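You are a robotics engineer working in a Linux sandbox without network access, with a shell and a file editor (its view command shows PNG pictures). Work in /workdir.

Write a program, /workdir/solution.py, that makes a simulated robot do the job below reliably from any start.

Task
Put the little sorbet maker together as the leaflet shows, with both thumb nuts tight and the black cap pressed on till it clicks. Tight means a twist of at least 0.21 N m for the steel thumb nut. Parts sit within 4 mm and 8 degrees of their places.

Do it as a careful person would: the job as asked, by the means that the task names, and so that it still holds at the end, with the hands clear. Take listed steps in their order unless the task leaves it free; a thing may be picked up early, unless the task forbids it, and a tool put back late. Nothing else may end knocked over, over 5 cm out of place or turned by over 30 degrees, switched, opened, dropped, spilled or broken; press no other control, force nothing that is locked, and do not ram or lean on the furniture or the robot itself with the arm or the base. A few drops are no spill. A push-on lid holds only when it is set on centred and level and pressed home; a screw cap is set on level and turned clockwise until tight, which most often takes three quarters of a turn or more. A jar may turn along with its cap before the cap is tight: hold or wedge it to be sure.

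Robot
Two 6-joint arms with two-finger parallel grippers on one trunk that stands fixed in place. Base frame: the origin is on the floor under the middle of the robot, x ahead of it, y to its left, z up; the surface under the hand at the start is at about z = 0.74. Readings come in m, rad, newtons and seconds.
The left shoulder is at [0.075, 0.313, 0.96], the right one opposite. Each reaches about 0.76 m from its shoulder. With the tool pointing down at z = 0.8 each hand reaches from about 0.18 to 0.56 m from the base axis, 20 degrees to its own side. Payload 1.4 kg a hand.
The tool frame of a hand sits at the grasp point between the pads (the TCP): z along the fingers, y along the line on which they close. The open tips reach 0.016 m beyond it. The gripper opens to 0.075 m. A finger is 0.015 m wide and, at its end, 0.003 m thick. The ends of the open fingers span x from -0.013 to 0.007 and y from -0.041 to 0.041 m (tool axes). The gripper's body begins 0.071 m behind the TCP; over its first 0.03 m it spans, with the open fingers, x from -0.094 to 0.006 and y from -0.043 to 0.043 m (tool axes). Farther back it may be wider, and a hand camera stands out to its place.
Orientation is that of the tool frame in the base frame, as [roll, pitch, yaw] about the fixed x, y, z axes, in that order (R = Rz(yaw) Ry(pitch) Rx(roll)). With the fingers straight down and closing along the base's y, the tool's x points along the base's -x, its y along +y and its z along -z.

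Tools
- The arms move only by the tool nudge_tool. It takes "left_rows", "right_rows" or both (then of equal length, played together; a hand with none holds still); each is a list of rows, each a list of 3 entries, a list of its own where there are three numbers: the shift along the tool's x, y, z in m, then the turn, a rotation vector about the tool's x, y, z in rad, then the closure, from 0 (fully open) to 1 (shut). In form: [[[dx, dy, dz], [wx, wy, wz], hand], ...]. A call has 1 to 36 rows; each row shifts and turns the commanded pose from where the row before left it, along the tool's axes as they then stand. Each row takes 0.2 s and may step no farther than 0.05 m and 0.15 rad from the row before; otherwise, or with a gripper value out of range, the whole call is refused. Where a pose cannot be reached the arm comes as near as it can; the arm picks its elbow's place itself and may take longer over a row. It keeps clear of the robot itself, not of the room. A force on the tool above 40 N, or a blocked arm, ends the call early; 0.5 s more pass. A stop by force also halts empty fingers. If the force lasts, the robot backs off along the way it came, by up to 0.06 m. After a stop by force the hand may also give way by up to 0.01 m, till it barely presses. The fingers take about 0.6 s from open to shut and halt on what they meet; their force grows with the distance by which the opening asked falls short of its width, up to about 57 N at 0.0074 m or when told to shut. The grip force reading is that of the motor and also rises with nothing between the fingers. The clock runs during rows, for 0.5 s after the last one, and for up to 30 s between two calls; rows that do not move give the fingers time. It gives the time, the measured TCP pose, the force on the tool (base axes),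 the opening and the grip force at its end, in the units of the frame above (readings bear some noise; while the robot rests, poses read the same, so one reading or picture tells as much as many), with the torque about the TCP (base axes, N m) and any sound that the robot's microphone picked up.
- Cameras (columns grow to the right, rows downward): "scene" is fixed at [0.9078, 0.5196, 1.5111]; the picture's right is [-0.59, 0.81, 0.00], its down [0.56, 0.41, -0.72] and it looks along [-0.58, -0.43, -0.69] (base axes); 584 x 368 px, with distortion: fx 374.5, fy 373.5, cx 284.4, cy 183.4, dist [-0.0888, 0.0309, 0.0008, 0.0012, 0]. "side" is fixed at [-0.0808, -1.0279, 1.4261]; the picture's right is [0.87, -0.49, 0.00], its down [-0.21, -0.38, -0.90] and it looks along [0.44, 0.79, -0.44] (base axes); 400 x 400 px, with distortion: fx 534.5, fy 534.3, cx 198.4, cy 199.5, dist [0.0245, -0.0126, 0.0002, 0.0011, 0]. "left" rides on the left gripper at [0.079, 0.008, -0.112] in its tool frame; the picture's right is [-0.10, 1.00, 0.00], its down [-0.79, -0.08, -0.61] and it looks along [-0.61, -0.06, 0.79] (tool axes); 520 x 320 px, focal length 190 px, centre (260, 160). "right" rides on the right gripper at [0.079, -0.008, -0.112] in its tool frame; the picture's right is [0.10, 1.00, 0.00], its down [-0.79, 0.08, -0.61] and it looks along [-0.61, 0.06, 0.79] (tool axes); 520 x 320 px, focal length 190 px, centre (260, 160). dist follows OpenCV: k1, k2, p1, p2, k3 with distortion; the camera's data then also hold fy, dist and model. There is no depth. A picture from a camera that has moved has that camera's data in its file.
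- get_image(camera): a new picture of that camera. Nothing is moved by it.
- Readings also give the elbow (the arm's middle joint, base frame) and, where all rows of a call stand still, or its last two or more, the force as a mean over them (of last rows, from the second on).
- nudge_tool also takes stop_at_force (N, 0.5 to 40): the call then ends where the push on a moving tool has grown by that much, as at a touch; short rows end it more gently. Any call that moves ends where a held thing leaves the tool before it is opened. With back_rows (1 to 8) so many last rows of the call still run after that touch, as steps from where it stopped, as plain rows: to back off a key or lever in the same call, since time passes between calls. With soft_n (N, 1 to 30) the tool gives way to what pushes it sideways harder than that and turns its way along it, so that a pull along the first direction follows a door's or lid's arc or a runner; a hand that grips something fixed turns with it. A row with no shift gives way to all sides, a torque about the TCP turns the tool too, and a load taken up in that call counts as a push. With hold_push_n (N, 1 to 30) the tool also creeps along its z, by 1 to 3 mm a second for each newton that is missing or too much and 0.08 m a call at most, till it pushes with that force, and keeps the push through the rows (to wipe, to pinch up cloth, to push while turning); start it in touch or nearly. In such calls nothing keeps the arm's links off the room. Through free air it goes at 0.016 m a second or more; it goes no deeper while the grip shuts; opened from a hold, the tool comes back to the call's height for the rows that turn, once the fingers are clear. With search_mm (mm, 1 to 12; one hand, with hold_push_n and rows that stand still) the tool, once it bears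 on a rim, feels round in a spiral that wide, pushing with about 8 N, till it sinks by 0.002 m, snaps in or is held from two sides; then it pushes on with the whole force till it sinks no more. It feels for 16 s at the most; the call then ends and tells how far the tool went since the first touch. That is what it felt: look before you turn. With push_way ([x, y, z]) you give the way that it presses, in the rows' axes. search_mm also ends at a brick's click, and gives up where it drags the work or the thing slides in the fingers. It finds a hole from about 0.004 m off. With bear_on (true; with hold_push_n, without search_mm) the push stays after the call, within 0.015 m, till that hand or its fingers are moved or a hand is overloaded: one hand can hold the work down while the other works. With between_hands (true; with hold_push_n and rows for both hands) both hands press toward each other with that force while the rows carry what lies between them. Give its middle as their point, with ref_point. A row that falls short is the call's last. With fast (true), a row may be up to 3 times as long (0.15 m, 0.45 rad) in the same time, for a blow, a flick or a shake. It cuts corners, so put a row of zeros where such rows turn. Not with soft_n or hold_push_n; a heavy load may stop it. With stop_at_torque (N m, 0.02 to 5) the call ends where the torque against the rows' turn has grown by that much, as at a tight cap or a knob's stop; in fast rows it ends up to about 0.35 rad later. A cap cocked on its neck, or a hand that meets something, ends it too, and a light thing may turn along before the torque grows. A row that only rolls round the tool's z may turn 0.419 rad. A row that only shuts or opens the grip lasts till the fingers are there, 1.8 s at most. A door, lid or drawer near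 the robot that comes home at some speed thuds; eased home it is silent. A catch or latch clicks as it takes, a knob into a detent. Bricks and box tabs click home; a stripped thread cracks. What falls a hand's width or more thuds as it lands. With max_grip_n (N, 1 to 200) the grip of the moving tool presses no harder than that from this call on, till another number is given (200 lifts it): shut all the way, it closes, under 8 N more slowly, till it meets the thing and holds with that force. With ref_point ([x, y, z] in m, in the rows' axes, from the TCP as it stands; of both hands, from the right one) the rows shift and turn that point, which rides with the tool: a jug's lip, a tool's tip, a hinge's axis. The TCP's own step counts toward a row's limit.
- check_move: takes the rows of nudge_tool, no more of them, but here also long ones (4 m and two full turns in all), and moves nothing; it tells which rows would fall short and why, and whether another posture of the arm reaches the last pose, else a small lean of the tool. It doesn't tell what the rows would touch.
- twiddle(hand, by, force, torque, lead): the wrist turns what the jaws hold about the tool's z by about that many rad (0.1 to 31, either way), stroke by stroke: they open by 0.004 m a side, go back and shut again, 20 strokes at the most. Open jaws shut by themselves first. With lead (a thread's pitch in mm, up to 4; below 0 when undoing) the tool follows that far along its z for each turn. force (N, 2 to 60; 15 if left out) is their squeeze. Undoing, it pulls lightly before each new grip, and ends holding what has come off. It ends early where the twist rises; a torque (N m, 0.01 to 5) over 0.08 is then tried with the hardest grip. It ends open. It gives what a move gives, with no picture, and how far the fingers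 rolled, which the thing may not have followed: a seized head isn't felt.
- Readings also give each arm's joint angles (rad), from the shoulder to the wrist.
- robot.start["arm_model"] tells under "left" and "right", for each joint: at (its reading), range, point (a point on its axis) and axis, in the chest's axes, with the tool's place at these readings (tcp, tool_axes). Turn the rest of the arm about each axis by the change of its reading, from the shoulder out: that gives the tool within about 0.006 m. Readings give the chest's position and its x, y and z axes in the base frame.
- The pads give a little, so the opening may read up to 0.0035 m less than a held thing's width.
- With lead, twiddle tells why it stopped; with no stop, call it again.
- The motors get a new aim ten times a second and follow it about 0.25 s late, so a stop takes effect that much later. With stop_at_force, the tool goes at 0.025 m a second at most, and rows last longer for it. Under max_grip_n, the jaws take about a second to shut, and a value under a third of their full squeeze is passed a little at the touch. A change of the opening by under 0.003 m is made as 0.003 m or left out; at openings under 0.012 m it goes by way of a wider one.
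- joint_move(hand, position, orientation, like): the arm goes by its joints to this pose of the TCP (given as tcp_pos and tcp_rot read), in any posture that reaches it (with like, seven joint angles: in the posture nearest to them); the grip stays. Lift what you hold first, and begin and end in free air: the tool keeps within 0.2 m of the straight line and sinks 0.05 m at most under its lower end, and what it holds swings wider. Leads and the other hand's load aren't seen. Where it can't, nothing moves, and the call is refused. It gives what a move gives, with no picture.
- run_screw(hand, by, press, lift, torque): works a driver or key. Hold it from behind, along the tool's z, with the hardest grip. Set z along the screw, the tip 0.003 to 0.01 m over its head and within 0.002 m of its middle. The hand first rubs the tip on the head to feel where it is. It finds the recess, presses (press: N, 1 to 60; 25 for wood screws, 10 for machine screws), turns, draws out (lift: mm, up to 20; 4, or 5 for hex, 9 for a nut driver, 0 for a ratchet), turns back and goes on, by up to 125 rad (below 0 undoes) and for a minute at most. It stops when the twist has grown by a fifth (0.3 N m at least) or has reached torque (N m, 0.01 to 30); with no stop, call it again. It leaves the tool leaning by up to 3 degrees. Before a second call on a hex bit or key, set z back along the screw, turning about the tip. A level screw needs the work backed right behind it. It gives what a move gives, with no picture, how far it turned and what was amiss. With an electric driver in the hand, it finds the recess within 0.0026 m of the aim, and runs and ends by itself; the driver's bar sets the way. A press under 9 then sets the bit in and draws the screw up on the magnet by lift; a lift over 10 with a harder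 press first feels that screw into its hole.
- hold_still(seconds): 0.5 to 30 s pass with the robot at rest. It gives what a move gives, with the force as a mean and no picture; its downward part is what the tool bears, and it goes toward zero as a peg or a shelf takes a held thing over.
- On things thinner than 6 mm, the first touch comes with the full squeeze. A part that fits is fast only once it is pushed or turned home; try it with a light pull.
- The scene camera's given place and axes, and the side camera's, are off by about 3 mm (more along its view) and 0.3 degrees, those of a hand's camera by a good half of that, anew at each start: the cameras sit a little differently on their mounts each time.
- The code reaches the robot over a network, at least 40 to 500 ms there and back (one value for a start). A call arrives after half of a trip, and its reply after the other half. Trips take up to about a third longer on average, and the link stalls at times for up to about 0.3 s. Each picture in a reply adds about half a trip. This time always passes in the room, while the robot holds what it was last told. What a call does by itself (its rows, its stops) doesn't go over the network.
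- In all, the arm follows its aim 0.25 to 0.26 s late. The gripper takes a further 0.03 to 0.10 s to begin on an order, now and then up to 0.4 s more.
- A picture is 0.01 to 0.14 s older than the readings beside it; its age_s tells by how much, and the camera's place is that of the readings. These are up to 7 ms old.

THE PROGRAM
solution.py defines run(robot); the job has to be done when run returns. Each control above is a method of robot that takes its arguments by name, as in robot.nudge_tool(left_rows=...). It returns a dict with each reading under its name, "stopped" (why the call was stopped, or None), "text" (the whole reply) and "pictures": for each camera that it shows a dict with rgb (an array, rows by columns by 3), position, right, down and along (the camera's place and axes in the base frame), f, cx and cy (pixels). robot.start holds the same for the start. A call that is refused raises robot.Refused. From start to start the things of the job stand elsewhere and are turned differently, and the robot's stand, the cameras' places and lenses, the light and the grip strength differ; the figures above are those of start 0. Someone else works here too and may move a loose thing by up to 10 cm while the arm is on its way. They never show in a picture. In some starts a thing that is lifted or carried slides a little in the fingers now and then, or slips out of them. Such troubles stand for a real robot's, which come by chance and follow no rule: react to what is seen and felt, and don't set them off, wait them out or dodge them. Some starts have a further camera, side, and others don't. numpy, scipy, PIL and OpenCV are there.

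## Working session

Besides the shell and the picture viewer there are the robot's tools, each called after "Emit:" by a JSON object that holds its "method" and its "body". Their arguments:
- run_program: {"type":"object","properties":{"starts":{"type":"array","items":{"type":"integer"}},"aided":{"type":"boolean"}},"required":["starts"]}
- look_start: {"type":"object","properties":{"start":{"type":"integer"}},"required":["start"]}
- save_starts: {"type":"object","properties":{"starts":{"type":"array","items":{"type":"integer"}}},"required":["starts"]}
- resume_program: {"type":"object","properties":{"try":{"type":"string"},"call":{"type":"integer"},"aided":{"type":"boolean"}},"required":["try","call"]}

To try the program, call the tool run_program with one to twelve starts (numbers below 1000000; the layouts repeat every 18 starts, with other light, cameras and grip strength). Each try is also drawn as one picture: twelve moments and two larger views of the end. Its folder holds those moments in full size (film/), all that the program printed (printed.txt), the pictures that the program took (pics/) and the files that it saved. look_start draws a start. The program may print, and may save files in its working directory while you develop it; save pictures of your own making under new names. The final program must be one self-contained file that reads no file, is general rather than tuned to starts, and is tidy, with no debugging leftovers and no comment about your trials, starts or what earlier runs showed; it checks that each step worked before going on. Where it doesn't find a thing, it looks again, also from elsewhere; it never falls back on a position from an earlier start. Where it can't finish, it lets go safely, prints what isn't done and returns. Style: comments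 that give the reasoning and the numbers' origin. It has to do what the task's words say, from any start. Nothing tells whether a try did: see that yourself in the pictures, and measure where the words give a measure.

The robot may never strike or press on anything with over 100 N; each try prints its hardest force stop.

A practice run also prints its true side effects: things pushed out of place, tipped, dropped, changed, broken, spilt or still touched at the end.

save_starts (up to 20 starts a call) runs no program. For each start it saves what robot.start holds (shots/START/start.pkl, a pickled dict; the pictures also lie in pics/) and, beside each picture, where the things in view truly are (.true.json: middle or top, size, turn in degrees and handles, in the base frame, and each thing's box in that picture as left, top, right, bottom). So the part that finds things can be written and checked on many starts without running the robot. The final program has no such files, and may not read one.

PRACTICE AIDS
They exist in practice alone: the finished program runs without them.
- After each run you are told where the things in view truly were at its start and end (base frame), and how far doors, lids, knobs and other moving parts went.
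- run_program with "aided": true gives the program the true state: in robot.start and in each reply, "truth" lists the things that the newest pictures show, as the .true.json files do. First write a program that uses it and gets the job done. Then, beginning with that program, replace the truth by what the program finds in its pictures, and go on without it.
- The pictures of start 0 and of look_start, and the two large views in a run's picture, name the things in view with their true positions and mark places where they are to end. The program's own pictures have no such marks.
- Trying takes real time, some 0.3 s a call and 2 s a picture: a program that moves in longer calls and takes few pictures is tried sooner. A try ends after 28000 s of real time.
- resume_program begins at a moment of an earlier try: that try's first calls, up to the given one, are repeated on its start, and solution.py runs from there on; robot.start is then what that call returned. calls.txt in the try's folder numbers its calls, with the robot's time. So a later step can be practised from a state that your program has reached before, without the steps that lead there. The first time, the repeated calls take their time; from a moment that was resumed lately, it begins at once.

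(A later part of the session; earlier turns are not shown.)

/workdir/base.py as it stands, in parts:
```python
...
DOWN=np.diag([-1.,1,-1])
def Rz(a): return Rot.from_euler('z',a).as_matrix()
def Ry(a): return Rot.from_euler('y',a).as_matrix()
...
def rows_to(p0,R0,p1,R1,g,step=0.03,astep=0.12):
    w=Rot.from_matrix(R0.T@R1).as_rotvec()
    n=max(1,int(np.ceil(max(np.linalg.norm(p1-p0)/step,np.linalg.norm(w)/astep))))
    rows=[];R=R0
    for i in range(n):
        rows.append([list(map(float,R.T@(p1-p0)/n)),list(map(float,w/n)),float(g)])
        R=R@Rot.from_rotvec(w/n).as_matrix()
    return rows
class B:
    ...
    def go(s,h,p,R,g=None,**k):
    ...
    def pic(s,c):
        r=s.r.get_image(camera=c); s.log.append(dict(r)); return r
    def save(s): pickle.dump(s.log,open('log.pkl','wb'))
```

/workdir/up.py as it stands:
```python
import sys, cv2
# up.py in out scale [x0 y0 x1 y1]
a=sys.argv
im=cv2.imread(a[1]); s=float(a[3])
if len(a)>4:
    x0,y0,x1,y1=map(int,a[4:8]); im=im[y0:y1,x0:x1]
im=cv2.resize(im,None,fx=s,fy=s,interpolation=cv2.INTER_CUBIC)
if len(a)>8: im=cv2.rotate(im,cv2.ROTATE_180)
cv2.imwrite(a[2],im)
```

View /workdir/tmp/a.png

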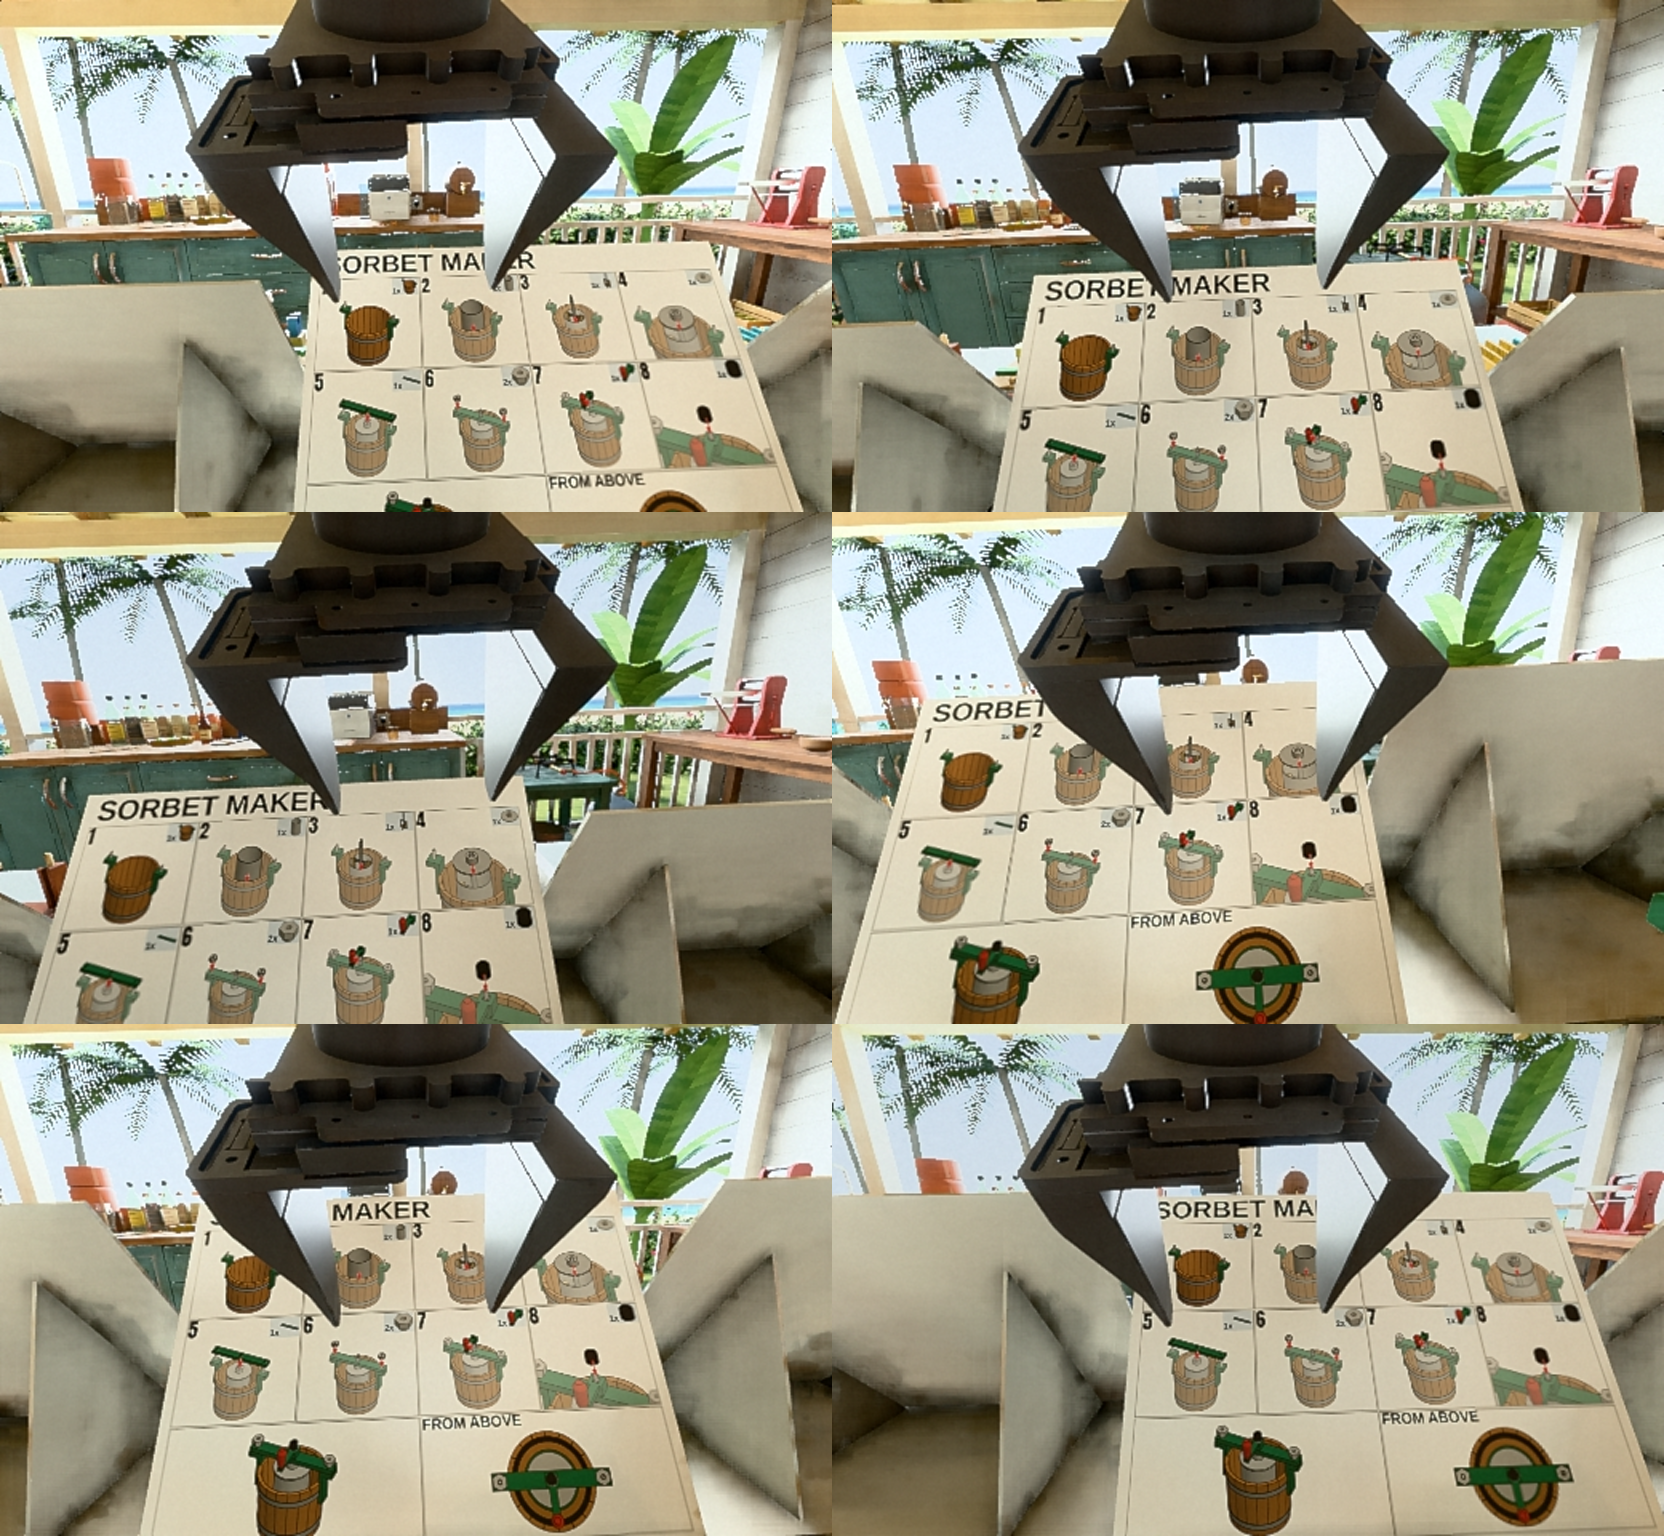

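```bash
cd /workdir
python3 - <<'E'
import cv2,numpy as np,glob
a=cv2.rotate(cv2.imread('runs/002_start0/pics/013_left.png'),cv2.ROTATE_180)
b=cv2.rotate(cv2.imread('runs/002_start0/pics/007_left.png'),cv2.ROTATE_180)
a=cv2.resize(a[175:320,100:420],None,fx=4.5,fy=4.5,interpolation=cv2.INTER_LANCZOS4)
b=cv2.resize(b[180:320,110:430],None,fx=4.5,fy=4.5,interpolation=cv2.INTER_LANCZOS4)
cv2.imwrite('tmp/a.png',np.vstack([b,a]))
E
```

```text
(no output)
```

View /workdir/tmp/a.png

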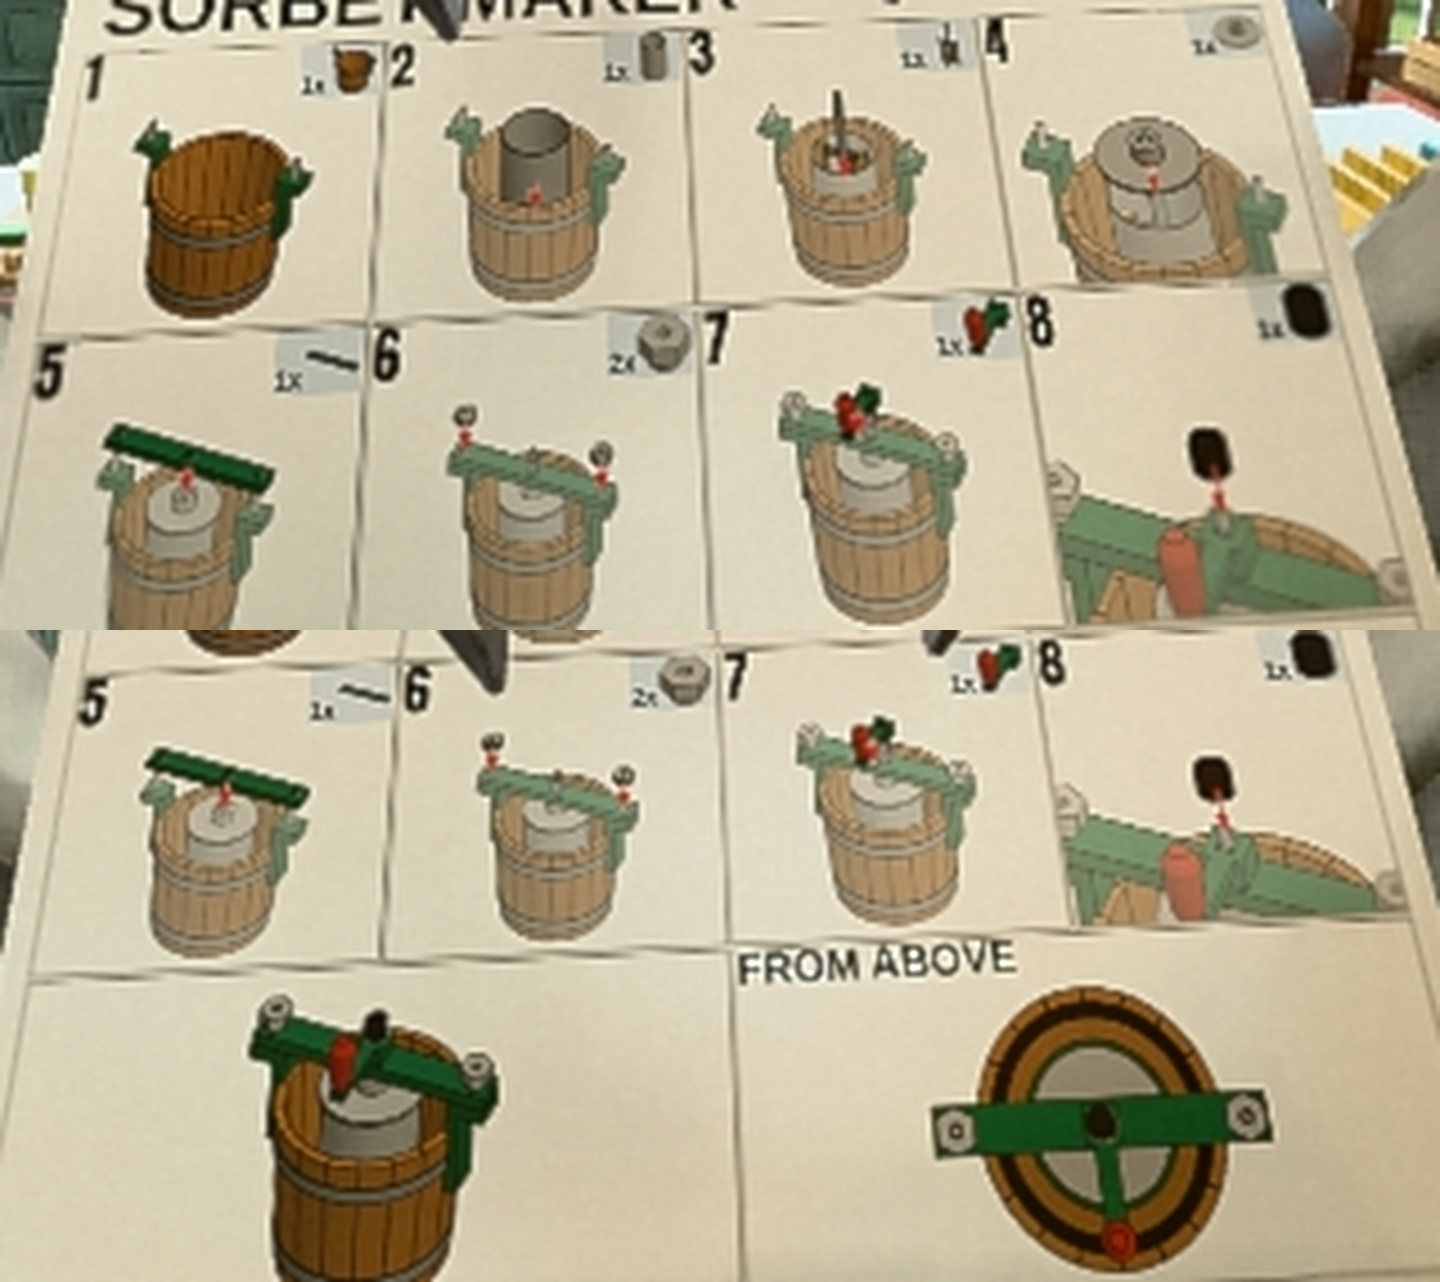

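```bash
cd /workdir; cat base.py > solution.py; cat >> solution.py <<'E'
def run(robot):
    b=B(robot)
    def look(h,tgt,yaw=0,pitch=0,back=0.0,up=0.0):
        R=Rz(yaw)@Ry(-pitch)@DOWN
        p=np.array(tgt)+R@np.array([-back,0,-up])
        b.go(h,p,R); b.pic(h)
    L='left';Rr='right'
    look(L,[0.444,0.323,0.766],0,0,0.03,0.03)
    look(L,[0.345,0.334,0.766],0,0,0.03,0.03)
    look(L,[0.309,0.197,0.766],0,0,0.03,0.03)
    look(L,[0.309,0.197,0.766],0,0.7,0.03,0.04)
    look(L,[0.345,0.334,0.766],0,0.7,0.03,0.04)
    look(L,[0.40,0.426,0.83],0,0,0.03,0.03)
    look(L,[0.40,0.426,0.80],1.2,0.5,0.03,0.06)
    look(L,[0.40,0.426,0.88],0,0,0.03,0.03)
    look(L,[0.50,0.274,0.80],0,0,0.03,0.03)
    look(L,[0.50,0.274,0.79],0,0.6,0.03,0.03)
    b.go(L,[0.3,0.45,1.0],DOWN)
    look(Rr,[0.402,-0.028,0.95],0,0,0.05,0.05)
    look(Rr,[0.305,-0.005,0.94],0,0,0.03,0.03)
    look(Rr,[0.305,-0.005,0.94],0.8,0.6,0.03,0.03)
    look(Rr,[0.459,-0.221,0.95],0,0,0.06,0.03)
    look(Rr,[0.48,-0.342,0.94],0,0,0.04,0.03)
    look(Rr,[0.48,-0.342,0.92],0,0.8,0.02,0.04)
    look(Rr,[0.46,-0.342,0.82],0,0.8,0.02,0.08)
    look(Rr,[0.323,-0.235,0.78],0,0.0,0.03,0.04)
    look(Rr,[0.323,-0.235,0.77],0,0.6,0.02,0.05)
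    b.save()
E
```

```text
(no output)
```

Emit:
{"method": "run_program", "body": {"starts": [0], "aided": true}}

```text
start 0: the program ran to its end; ended at 42 s after 39 calls; force stops 0; side effects: none; picture: runs/003_start0/film.png
truly, at the start (base frame, m): little sorbet pail middle [0.402, -0.028, 0.838], turned 167.0 degrees; little cream can middle [0.459, -0.221, 0.807], turned -76.0 degrees; little dasher middle [0.48, -0.342, 0.838], turned 96.0 degrees; can lid middle [0.323, -0.235, 0.753], turned 81.0 degrees; iron bridge middle [0.518, 0.274, 0.766], turned -90.0 degrees; little crank middle [0.394, 0.426, 0.769], turned -178.0 degrees; steel thumb nut middle [0.444, 0.323, 0.757], turned 94.0 degrees; steel thumb nut middle [0.345, 0.334, 0.752], turned -86.0 degrees; shaft cap middle [0.309, 0.197, 0.75], turned 62.0 degrees; brass column middle [0.368, 0.495, 0.79], turned -90.0 degrees; roof knob middle [0.368, 0.54, 0.763], turned -90.0 degrees; feeder flower middle [0.368, 0.58, 0.763], turned -90.0 degrees; feeder flower middle [0.368, 0.625, 0.763], turned -90.0 degrees; feeder flower middle [0.368, 0.67, 0.763], turned -90.0 degrees; feeder flower middle [0.368, 0.715, 0.763], turned -90.0 degrees; feeder roof middle [0.488, 0.533, 0.757], turned -90.0 degrees
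truly, at the end (base frame, m): little sorbet pail middle [0.402, -0.028, 0.838], turned 167.0 degrees; little cream can middle [0.459, -0.221, 0.807], turned -76.0 degrees; little dasher middle [0.48, -0.342, 0.838], turned 96.0 degrees; can lid middle [0.323, -0.235, 0.753], turned 81.0 degrees; iron bridge middle [0.518, 0.274, 0.766], turned -90.0 degrees; little crank middle [0.394, 0.426, 0.769], turned -178.0 degrees; steel thumb nut middle [0.444, 0.323, 0.757], turned 94.0 degrees; steel thumb nut middle [0.345, 0.334, 0.752], turned -86.0 degrees; shaft cap middle [0.309, 0.197, 0.75], turned 62.0 degrees; brass column middle [0.368, 0.495, 0.79], turned -90.0 degrees; roof knob middle [0.368, 0.54, 0.763], turned -90.0 degrees; feeder flower middle [0.368, 0.58, 0.763], turned -90.0 degrees; feeder flower middle [0.368, 0.625, 0.763], turned -90.0 degrees; feeder roof middle [0.488, 0.533, 0.757], turned -90.0 degrees; feeder flower middle [0.368, 0.67, 0.763], turned -90.0 degrees; feeder flower middle [0.368, 0.715, 0.763], turned -90.0 degrees
left go [0.474 0.323 0.796] err [-0.7  2.   1.4] [ 0.2059 -0.2864  0.0239] F [-5.1, -0.2, 1.0] None [] 3.2
left go [0.375 0.334 0.796] err [-1.2 -0.2 -3.2] [0.2051 0.9169 0.0896] F [5.9, -0.3, -3.1] None [] 4.8
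left go [0.339 0.197 0.796] err [ 0.3  3.8 -1.7] [ 0.2636  0.63   -0.0927] F [6.0, -1.1, -1.6] None [] 6.6
left go [0.3062 0.197  0.8159] err [ 5.9234  1.7    -5.8202] [ 0.3889  8.4208 -0.2361] F [3.5, -0.8, -2.0] None [] 8.6
left go [0.3422 0.334  0.8159] err [ 4.8234  0.2    -9.8202] [ 0.2803  7.7342 -0.1304] F [-3.9, -1.8, 0.6] None [] 10.3
left go [0.43  0.426 0.86 ] err [ 13.6  -2.9 -18.3] [-0.4533  6.7023  0.3455] F [-8.0, -2.3, -0.1] None [] 12.3
left go [0.3991 0.4237 0.867 ] err [ 11.7834   0.5724 -19.8377] [-0.691   8.1222 -0.232 ] F [6.5, 0.7, -1.3] None [] 15.4
left go [0.43  0.426 0.91 ] err [ 16.    1.6 -18.9] [0.6836 6.9937 0.5621] F [-11.4, -3.4, -1.7] None [] 18.8
left go [0.53  0.274 0.83 ] err [ 22.9  41.6 -11.5] [ 0.7776 -3.2087 -0.0121] F [-0.6, 0.4, -2.1] None [] 20.8
left go [0.5078 0.274  0.8317] err [-18.0208  38.3    -15.1993] [0.3844 8.8805 0.1262] F [8.4, 0.5, -1.2] None [] 22.7
left go [0.3  0.45 1.  ] err [24.7 23.4  1.8] [0.3678 3.4961 0.3088] F [-4.1, -3.8, -3.4] None [] 25.7
right go [ 0.452 -0.028  1.   ] err [-136.9  -31.1    9.8] [ 0.3788 -0.5723  0.2077] F [-5.0, -2.7, -2.9] None [] 26.9
right go [ 0.335 -0.005  0.97 ] err [-132.1  -32.8    6.7] [-0.0913 -0.0002  0.2058] F [3.7, 3.2, 1.9] None [] 28.7
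right go [0.3104 0.0006 0.9817] err [-133.5488  -31.8103    7.8007] [ 0.0804  0.4912 -0.262 ] F [1.5, 3.4, 2.9] None [] 31.3
right go [ 0.519 -0.221  0.98 ] err [-133.5  -27.6    9.5] [ 0.6111 -0.7989  0.6111] F [-7.0, -0.2, -2.9] None [] 34.3
right go [ 0.52  -0.342  0.97 ] err [-136.   -28.3    8.5] [ 0.3778 -0.1143  0.0916] F [-7.4, 2.0, -3.7] None [] 36.1
right go [ 0.4652 -0.342   0.9622] err [-131.8399  -31.6       7.6846] [-0.0238  0.3438  0.0097] F [3.9, -1.3, 4.3] None [] 38.3
right go [ 0.4165 -0.342   0.8901] err [-131.8456  -30.1       7.8163] [ 0.1443  0.2288 -0.1731] F [3.7, 0.3, 2.0] None [] 39.7
right go [ 0.353 -0.235  0.82 ] err [-92.1 -98.6  49. ] [  0.3602 -30.023    0.0658] F [-3.6, 0.8, -3.5] None [] 41.1
right go [ 0.3113 -0.235   0.8226] err [-50.7746 -98.4     46.2404] [0.3186 4.4692 0.235 ] F [-3.1, -1.1, -1.3] None [] 42.1
```

```bash
cd /workdir; cat > kin.py <<'E'
import numpy as np, pickle
from scipy.spatial.transform import Rotation as Rot
np.set_printoptions(precision=4, suppress=True, linewidth=160)
def rv(w):
    a=np.linalg.norm(w)
    if a<1e-12: return np.eye(3)
    k=w/a; K=np.array([[0,-k[2],k[1]],[k[2],0,-k[0]],[-k[1],k[0],0]])
    return np.eye(3)+np.sin(a)*K+(1-np.cos(a))*K@K
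J=[0,1,3,4,5,6]
class Kin:
    def __init__(s,start,h):
        m=start['arm_model'][h]; c=np.array(start['chest position'])
        s.q0=np.array(m['at'])[J]; s.rng=np.array(m['range'])[J]
        s.pt=np.array(m['point'])[J]+c; s.ax=np.array(m['axis'])[J]; s.ax/=np.linalg.norm(s.ax,axis=1)[:,None]
        s.tcp=np.array(m['tcp'])+c; s.R=np.array(m['tool_axes']).T
    def fk(s,q,jac=False):
        R=np.eye(3);t=np.zeros(3);P=[];A=[]
        for i in range(6):
            P.append(R@s.pt[i]+t);A.append(R@s.ax[i])
            Ri=rv(s.ax[i]*(q[i]-s.q0[i]))
            t=t+R@(s.pt[i]-Ri@s.pt[i]);R=R@Ri
        p=R@s.tcp+t
        if jac:
            P=np.array(P);A=np.array(A)
            return p,R@s.R,np.vstack([np.cross(A,p-P).T,A.T]),P
        return p,R@s.R
    def ik(s,p,R,q=None,lim=True):
        q=s.q0.copy() if q is None else q.copy()
        for it in range(60):
            pp,RR,Jm,_=s.fk(q,True)
            e=np.r_[p-pp,Rot.from_matrix(R@RR.T).as_rotvec()]
            if np.abs(e).max()<1e-5: break
            d=Jm.T@np.linalg.solve(Jm@Jm.T+1e-5*np.eye(6),e)
            q+=d*min(1,0.4/np.abs(d).max())
            if lim: q=np.clip(q,s.rng[:,0],s.rng[:,1])
        return q,np.abs(e).max()
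E
python3 - <<'E'
import pickle,numpy as np
from kin import *
from base import DOWN,Rz,Ry
st=pickle.load(open('shots/0/start.pkl','rb'))
K=Kin(st,'left'); print(K.rng)
print(K.fk(np.array([-0.003, 0.237, 1.368, 1.52, 1.574, -0.002])))
print(K.fk(np.array([0, 0, np.pi/2, 0, np.pi/2, 0]),True)[3],K.fk(np.array([0, 0, np.pi/2, 0, np.pi/2, 0])))
print(K.ik(np.array([0.3062,0.197,0.8159]),Ry(-0.7)@DOWN,lim=False))
KR=Kin(st,'right')
print(KR.ik(np.array([0.452,-0.028,1.0]),DOWN,lim=False))
print('max z for tool down by radius')
for r in np.arange(0.1,0.7,0.04):
    zs=[]
    for z in np.arange(0.74,1.15,0.01):
        q,e=K.ik(np.array([0.06+r,0.3,z]),DOWN,np.array([0,0.5,1.4,1.2,1.57,0]),lim=False)
        if e<1e-3 and (q>K.rng[:,0]).all() and (q<K.rng[:,1]).all(): zs.append(z)
    print(round(r,2),np.round([min(zs),max(zs)],2) if zs else None)
E
```

```text
[[-2.5831  3.0194]
 [-1.5359  2.0595]
 [ 0.0349  3.0543]
 [-1.5359  1.5359]
 [ 0.0349  3.1067]
 [-2.0595  2.0595]]
(array([0.349 , 0.3015, 1.0274]), array([[-0.9999, -0.0011,  0.0167],
       [-0.0011,  1.    ,  0.0032],
       [-0.0167,  0.0031, -0.9999]]))
[[0.0601 0.3    0.9193]
 [0.0801 0.2999 0.9602]
 [0.0801 0.3    1.2242]
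 [0.3251 0.2999 1.2842]
 [0.3991 0.3    1.3237]
 [0.4344 0.3    1.2842]] (array([0.5654, 0.3   , 1.2402]), array([[ 0.0001,  0.0001,  1.    ],
       [-0.0001,  1.    , -0.0001],
       [-1.    , -0.0001,  0.0001]]))
(array([ 0.538 , -0.1008,  2.7734, -0.1571,  1.9073,  0.4281]), np.float64(1.423166624547889e-07))
(array([0.5579, 0.879 , 0.5991, 1.6628, 1.5708, 0.5579]), np.float64(0.03805665348252418))
max z for tool down by radius
0.1 [0.74 1.  ]
0.14 [0.74 1.02]
0.18 [0.74 1.03]
0.22 [0.74 1.03]
0.26 [0.74 1.03]
0.3 [0.74 1.02]
0.34 [0.74 1.  ]
0.38 [0.74 0.98]
0.42 [0.74 0.94]
0.46 [0.74 0.88]
0.5 None
0.54 None
0.58 None
0.62 None
0.66 None
```

```bash
cd /workdir; cat > mont.py <<'E'
import sys,cv2,numpy as np,glob,os
# mont.py out scale cols x0 y0 x1 y1 files...  (hand pictures are turned upright first)
out=sys.argv[1]; s=float(sys.argv[2]); cols=int(sys.argv[3]); x0,y0,x1,y1=map(int,sys.argv[4:8]); ims=[]
for f in sys.argv[8:]:
    im=cv2.imread(f)
    if im.shape[:2]==(320,520): im=cv2.rotate(im,cv2.ROTATE_180)
    im=cv2.resize(im[y0:y1,x0:x1],None,fx=s,fy=s,interpolation=cv2.INTER_CUBIC)
    cv2.putText(im,os.path.basename(f)[:-4],(3,14),0,0.5,(255,0,255),1); ims.append(im)
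H=max(i.shape[0] for i in ims);W=max(i.shape[1] for i in ims)
ims=[cv2.copyMakeBorder(i,0,H-i.shape[0],0,W-i.shape[1],0) for i in ims]
while len(ims)%cols: ims.append(np.zeros_like(ims[0]))
cv2.imwrite(out,np.vstack([np.hstack(ims[i:i+cols]) for i in range(0,len(ims),cols)]))
E
python3 mont.py tmp/a.png 3 3 160 150 360 320 $(ls runs/003_start0/pics/*left.png | sed -n 2,10p)
```

```text
(no output)
```

View /workdir/tmp/a.png

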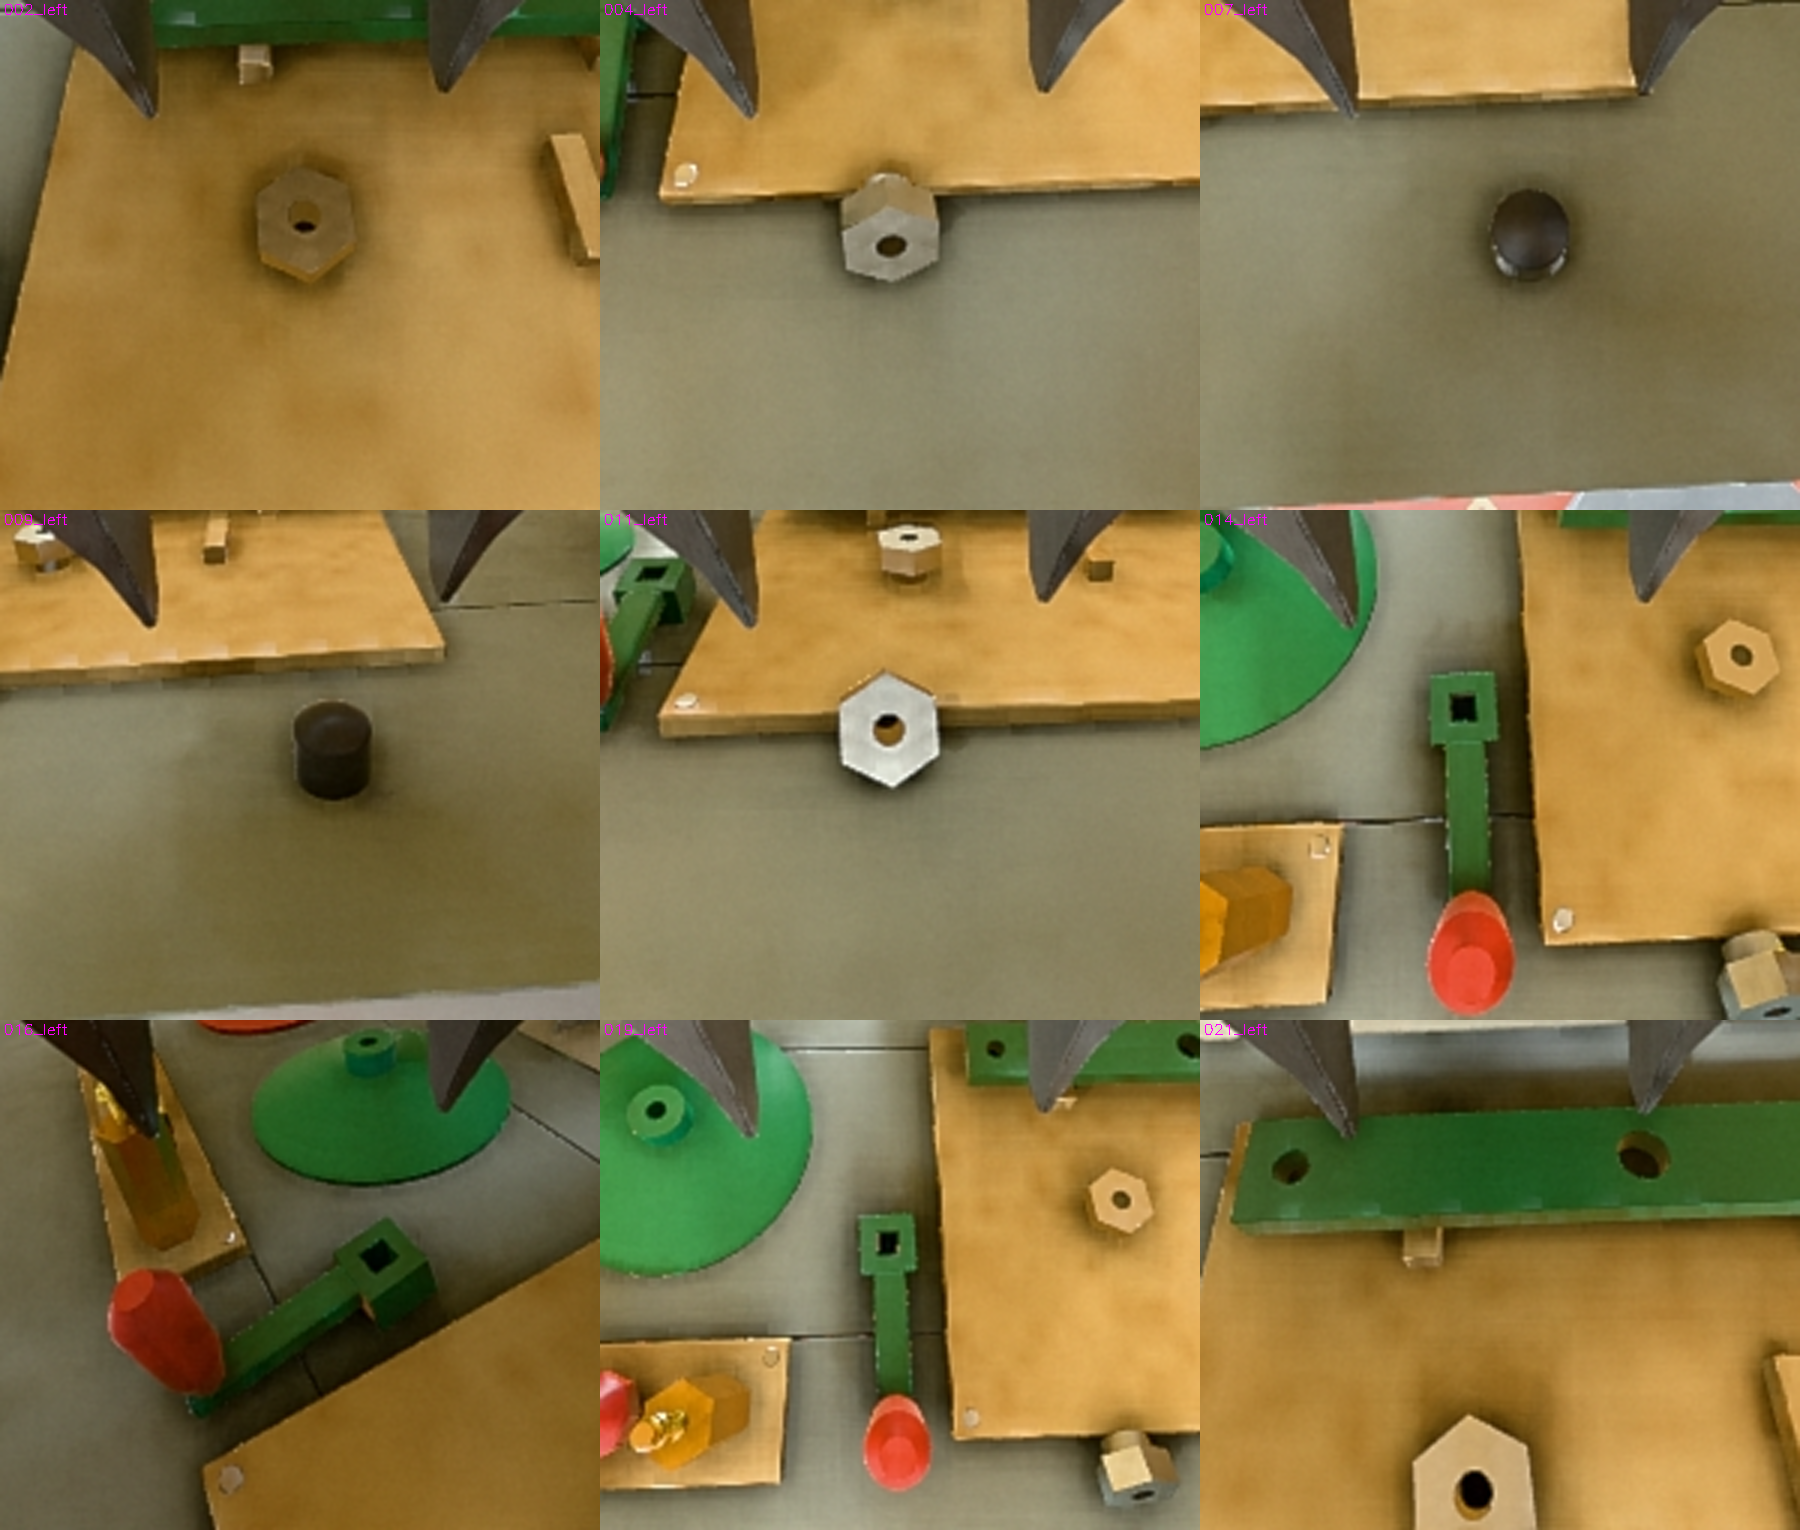

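```bash
cd /workdir; python3 mont.py tmp/a.png 1.6 3 80 100 440 320 $(ls runs/003_start0/pics/*right.png | sed -n 2,10p)
```

```text
(no output)
```

View /workdir/tmp/a.png

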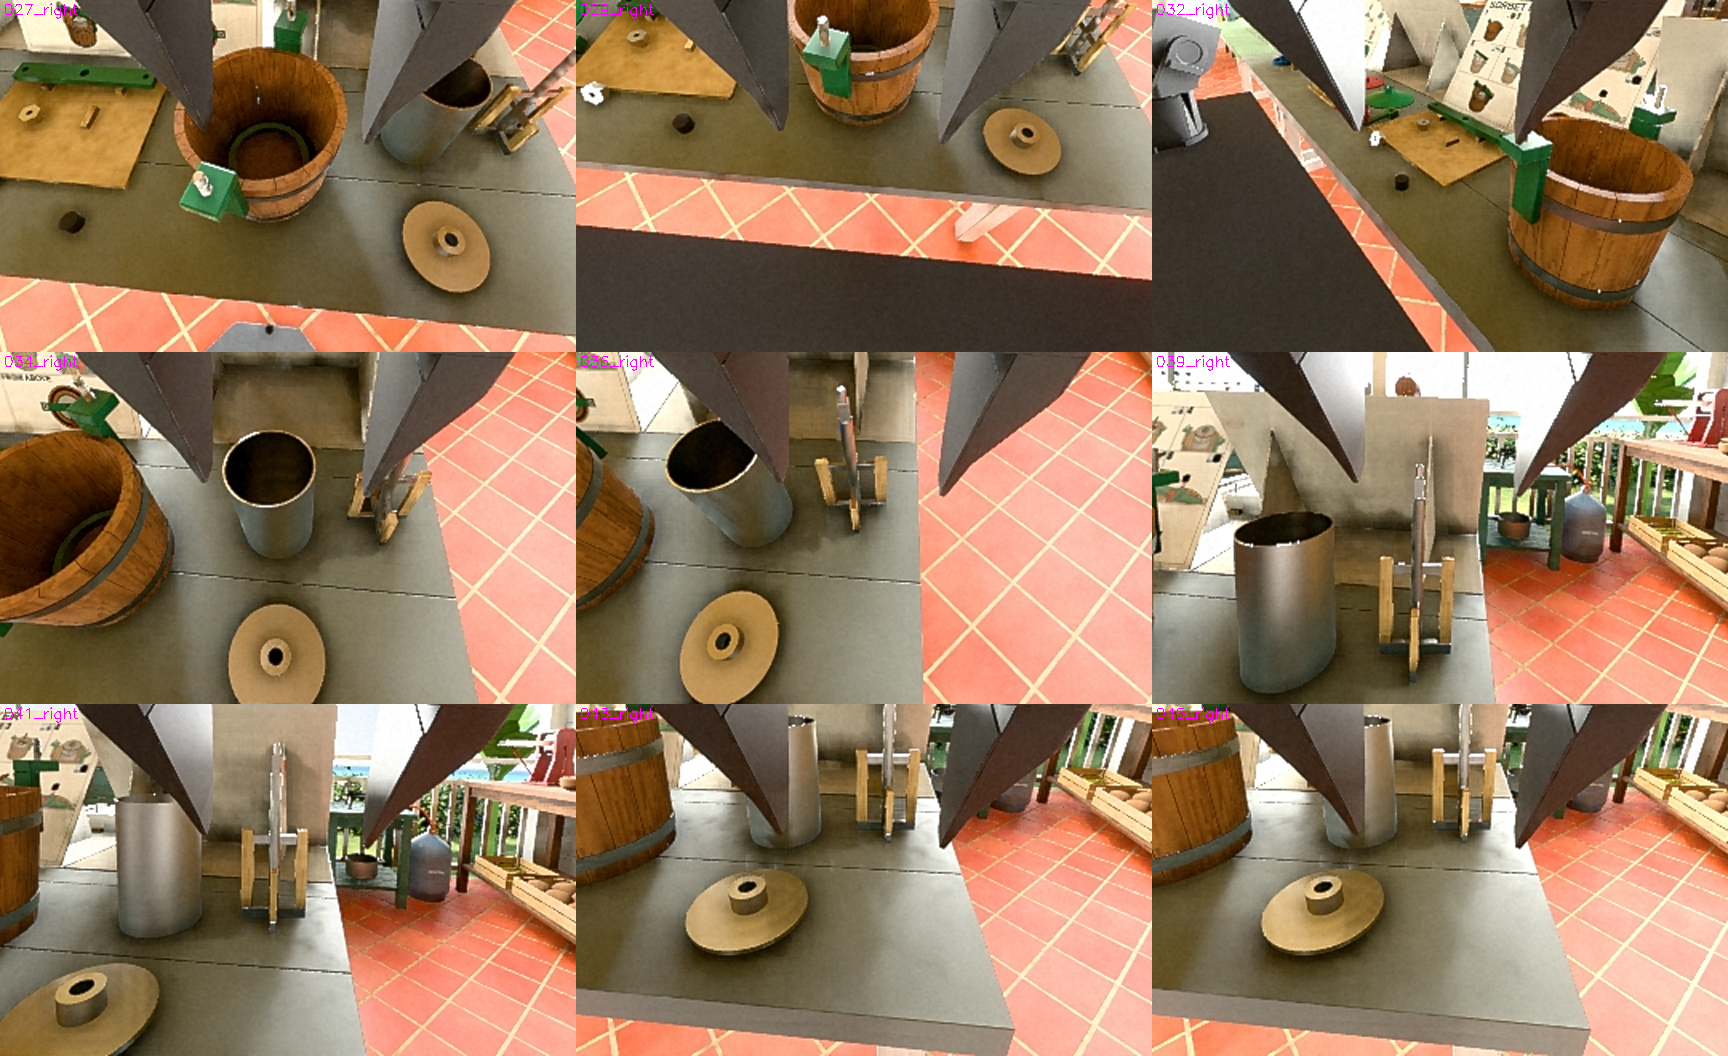

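```bash
cd /workdir; cat base.py > solution.py; cat >> solution.py <<'E'
def extra(r):
    return {k:v for k,v in r.items() if k not in('text','truth','pictures') and not k.startswith(('left_','right_','chest'))}
def run(robot):
    b=B(robot)
    print([a for a in dir(robot) if not a.startswith('_')])
    L='left'
    rows=rows_to(*b.cmd[L],np.array([0.3062,0.197,0.8159]),Ry(-0.7)@DOWN,0)
    r=robot.check_move(left_rows=rows); print(r['text'],extra(r))
    rows=rows_to(*b.cmd['right'],np.array([0.452,-0.028,1.0]),DOWN,0)
    r=robot.check_move(right_rows=rows); print(r['text'],extra(r))
    r=robot.check_move(left_rows=[[[0,0,0.05],[0,0,0],0]]); print(r['text'],extra(r))
    p=np.array([0.36,0.3,0.9])
    r=robot.joint_move(hand=L,position=list(p),orientation=[np.pi,0,np.pi]); print(extra(r),r['left_tcp_pos'],r['left_tcp_rot'])
    b.cmd[L]=(p,DOWN)
    for ax in range(3):
        for d in [1]*8+[-1]*12:
            p=p.copy(); p[ax]+=d*0.001
            rows=rows_to(*b.cmd[L],p,DOWN,0); r=robot.nudge_tool(left_rows=rows); b.cmd[L]=(p,DOWN)
            print(ax,p*1000,np.array(r['left_tcp_pos'])*1000,r['left_tcp_rot'],r['left_ft_force'],r['t'])
    # touch the table
    b.go(L,[0.30,0.27,0.79],DOWN,1)
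    r=robot.nudge_tool(left_rows=[[[0,0,0.01],[0,0,0],1]]*6,stop_at_force=8); print(extra(r),r['left_tcp_pos'],r['left_ft_force'])
    for i in range(6):
        r=robot.nudge_tool(left_rows=[[[0,0,0.003],[0,0,0],1]]); print(extra(r),r['left_tcp_pos'],r['left_tcp_rot'],r['left_ft_force'],r['left_opening'])
    for i in range(8):
        r=robot.nudge_tool(left_rows=[[[0,0,-0.005],[0,0,0],1]]); print(r['left_tcp_pos'],r['left_tcp_rot'],r['left_ft_force'],r['left_opening'])
E
```

```text
(no output)
```

Emit:
{"method": "run_program", "body": {"starts": [0]}}

```text
start 0: the program ran to its end; ended at 67 s after 80 calls; force stops 0; side effects: none; picture: runs/004_start0/film.png
truly, at the start (base frame, m): little sorbet pail middle [0.402, -0.028, 0.838], turned 167.0 degrees; little cream can middle [0.459, -0.221, 0.807], turned -76.0 degrees; little dasher middle [0.48, -0.342, 0.838], turned 96.0 degrees; can lid middle [0.323, -0.235, 0.753], turned 81.0 degrees; iron bridge middle [0.518, 0.274, 0.766], turned -90.0 degrees; little crank middle [0.394, 0.426, 0.769], turned -178.0 degrees; steel thumb nut middle [0.444, 0.323, 0.757], turned 94.0 degrees; steel thumb nut middle [0.345, 0.334, 0.752], turned -86.0 degrees; shaft cap middle [0.309, 0.197, 0.75], turned 62.0 degrees; brass column middle [0.368, 0.495, 0.79], turned -90.0 degrees; roof knob middle [0.368, 0.54, 0.763], turned -90.0 degrees; feeder flower middle [0.368, 0.58, 0.763], turned -90.0 degrees; feeder flower middle [0.368, 0.625, 0.763], turned -90.0 degrees; feeder flower middle [0.368, 0.67, 0.763], turned -90.0 degrees; feeder flower middle [0.368, 0.715, 0.763], turned -90.0 degrees; feeder roof middle [0.488, 0.533, 0.757], turned -90.0 degrees
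truly, at the end (base frame, m): little sorbet pail middle [0.402, -0.028, 0.838], turned 167.0 degrees; little cream can middle [0.459, -0.221, 0.807], turned -76.0 degrees; little dasher middle [0.48, -0.342, 0.838], turned 96.0 degrees; can lid middle [0.323, -0.235, 0.753], turned 81.0 degrees; iron bridge middle [0.518, 0.274, 0.766], turned -90.0 degrees; little crank middle [0.394, 0.426, 0.769], turned -178.0 degrees; steel thumb nut middle [0.444, 0.323, 0.757], turned 94.0 degrees; steel thumb nut middle [0.345, 0.334, 0.752], turned -86.0 degrees; shaft cap middle [0.309, 0.197, 0.75], turned 62.0 degrees; brass column middle [0.368, 0.495, 0.79], turned -90.0 degrees; roof knob middle [0.368, 0.54, 0.763], turned -90.0 degrees; feeder flower middle [0.368, 0.58, 0.763], turned -90.0 degrees; feeder roof middle [0.488, 0.533, 0.757], turned -90.0 degrees; feeder flower middle [0.368, 0.625, 0.763], turned -90.0 degrees; sorbet maker leaflet middle [0.679, 0.217, 0.873], turned -90.0 degrees; feeder flower middle [0.368, 0.67, 0.763], turned -90.0 degrees
, 1.0] 47.0
2 [356. 296. 900.] [356.8 297.  900.1] [3.138, -0.003, 3.138] [1.0, 1.0, 0.9] 47.8
2 [356. 296. 899.] [356.9 297.2 899.1] [3.138, -0.002, 3.138] [-0.3, -0.2, 0.2] 48.6
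2 [356. 296. 898.] [356.5 296.9 898.6] [3.138, -0.002, 3.138] [3.3, 0.8, 1.5] 49.5
2 [356. 296. 897.] [356.5 297.  898.3] [3.138, 0.0, 3.138] [2.2, 0.9, 0.5] 50.3
2 [356. 296. 896.] [357.5 296.8 897.2] [3.138, 0.003, 3.138] [0.8, 0.1, 0.9] 51.1
left go [0.3  0.27 0.79] err [2.9 1.1 3.9] [-0.0235 -0.8021 -0.0235] F [1.1, 0.9, 2.3] None [] 52.7
{'stopped': "stopped in row 6 (left hand): the force on the tool changed by as much as was asked; the commanded pose now lies on the row's line, as far along as the tool got", 't': 55.4, "left joints allow a turn about the tool's z of": [2.269, -2.094], 'stopped in row 6 (left hand)': "the force on the tool changed by as much as was asked; the commanded pose now lies on the row's line, as far along as the tool got"} [0.3035, 0.2717, 0.756] [0.3, 0.0, 2.0]
{'stopped': None, 't': 56.2, "left joints allow a turn about the tool's z of": [2.269, -2.094]} [0.3039, 0.2719, 0.7556] [3.14, 0.012, -3.14] [0.1, -0.2, 4.1] 0.0
{'stopped': None, 't': 57.1, "left joints allow a turn about the tool's z of": [2.269, -2.094]} [0.3037, 0.272, 0.7553] [3.14, 0.012, -3.14] [0.2, 0.3, 5.0] 0.0
{'stopped': None, 't': 57.9, "left joints allow a turn about the tool's z of": [2.269, -2.094]} [0.3036, 0.2717, 0.7549] [3.14, 0.012, -3.142] [-2.6, 1.0, 8.3] 0.0
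{'stopped': None, 't': 58.7, "left joints allow a turn about the tool's z of": [2.269, -2.094]} [0.3035, 0.2723, 0.7546] [3.14, 0.012, -3.14] [-3.9, 0.4, 12.5] 0.0
{'stopped': None, 't': 59.5, "left joints allow a turn about the tool's z of": [2.269, -2.094]} [0.3035, 0.2721, 0.7544] [3.14, 0.012, -3.14] [-3.4, 0.2, 14.9] 0.0
{'stopped': None, 't': 60.4, "left joints allow a turn about the tool's z of": [2.269, -2.094]} [0.3036, 0.2723, 0.7542] [3.14, 0.007, -3.14] [-1.6, 0.5, 18.0] 0.0
[0.3036, 0.2719, 0.7546] [3.14, 0.007, 3.141] [-1.7, 0.7, 12.7] 0.0
[0.3039, 0.2718, 0.755] [3.14, 0.007, -3.14] [1.7, 0.3, 9.3] 0.0
[0.304, 0.2721, 0.7555] [3.14, 0.007, -3.14] [2.7, -0.5, 3.1] 0.0
[0.3036, 0.2723, 0.7564] [3.14, 0.005, -3.14] [3.1, -0.5, -1.9] 0.0
[0.3043, 0.2721, 0.7605] [3.14, 0.012, -3.14] [4.0, -0.5, -1.3] 0.0
[0.3026, 0.2721, 0.7648] [3.14, 0.007, -3.14] [2.4, 0.7, -3.3] 0.0
[0.3014, 0.2718, 0.7694] [3.14, 0.005, -3.141] [1.6, 0.0, -2.9] 0.0
[0.2996, 0.2718, 0.7736] [3.14, 0.0, 3.142] [2.1, 0.9, -2.0] 0.0
```

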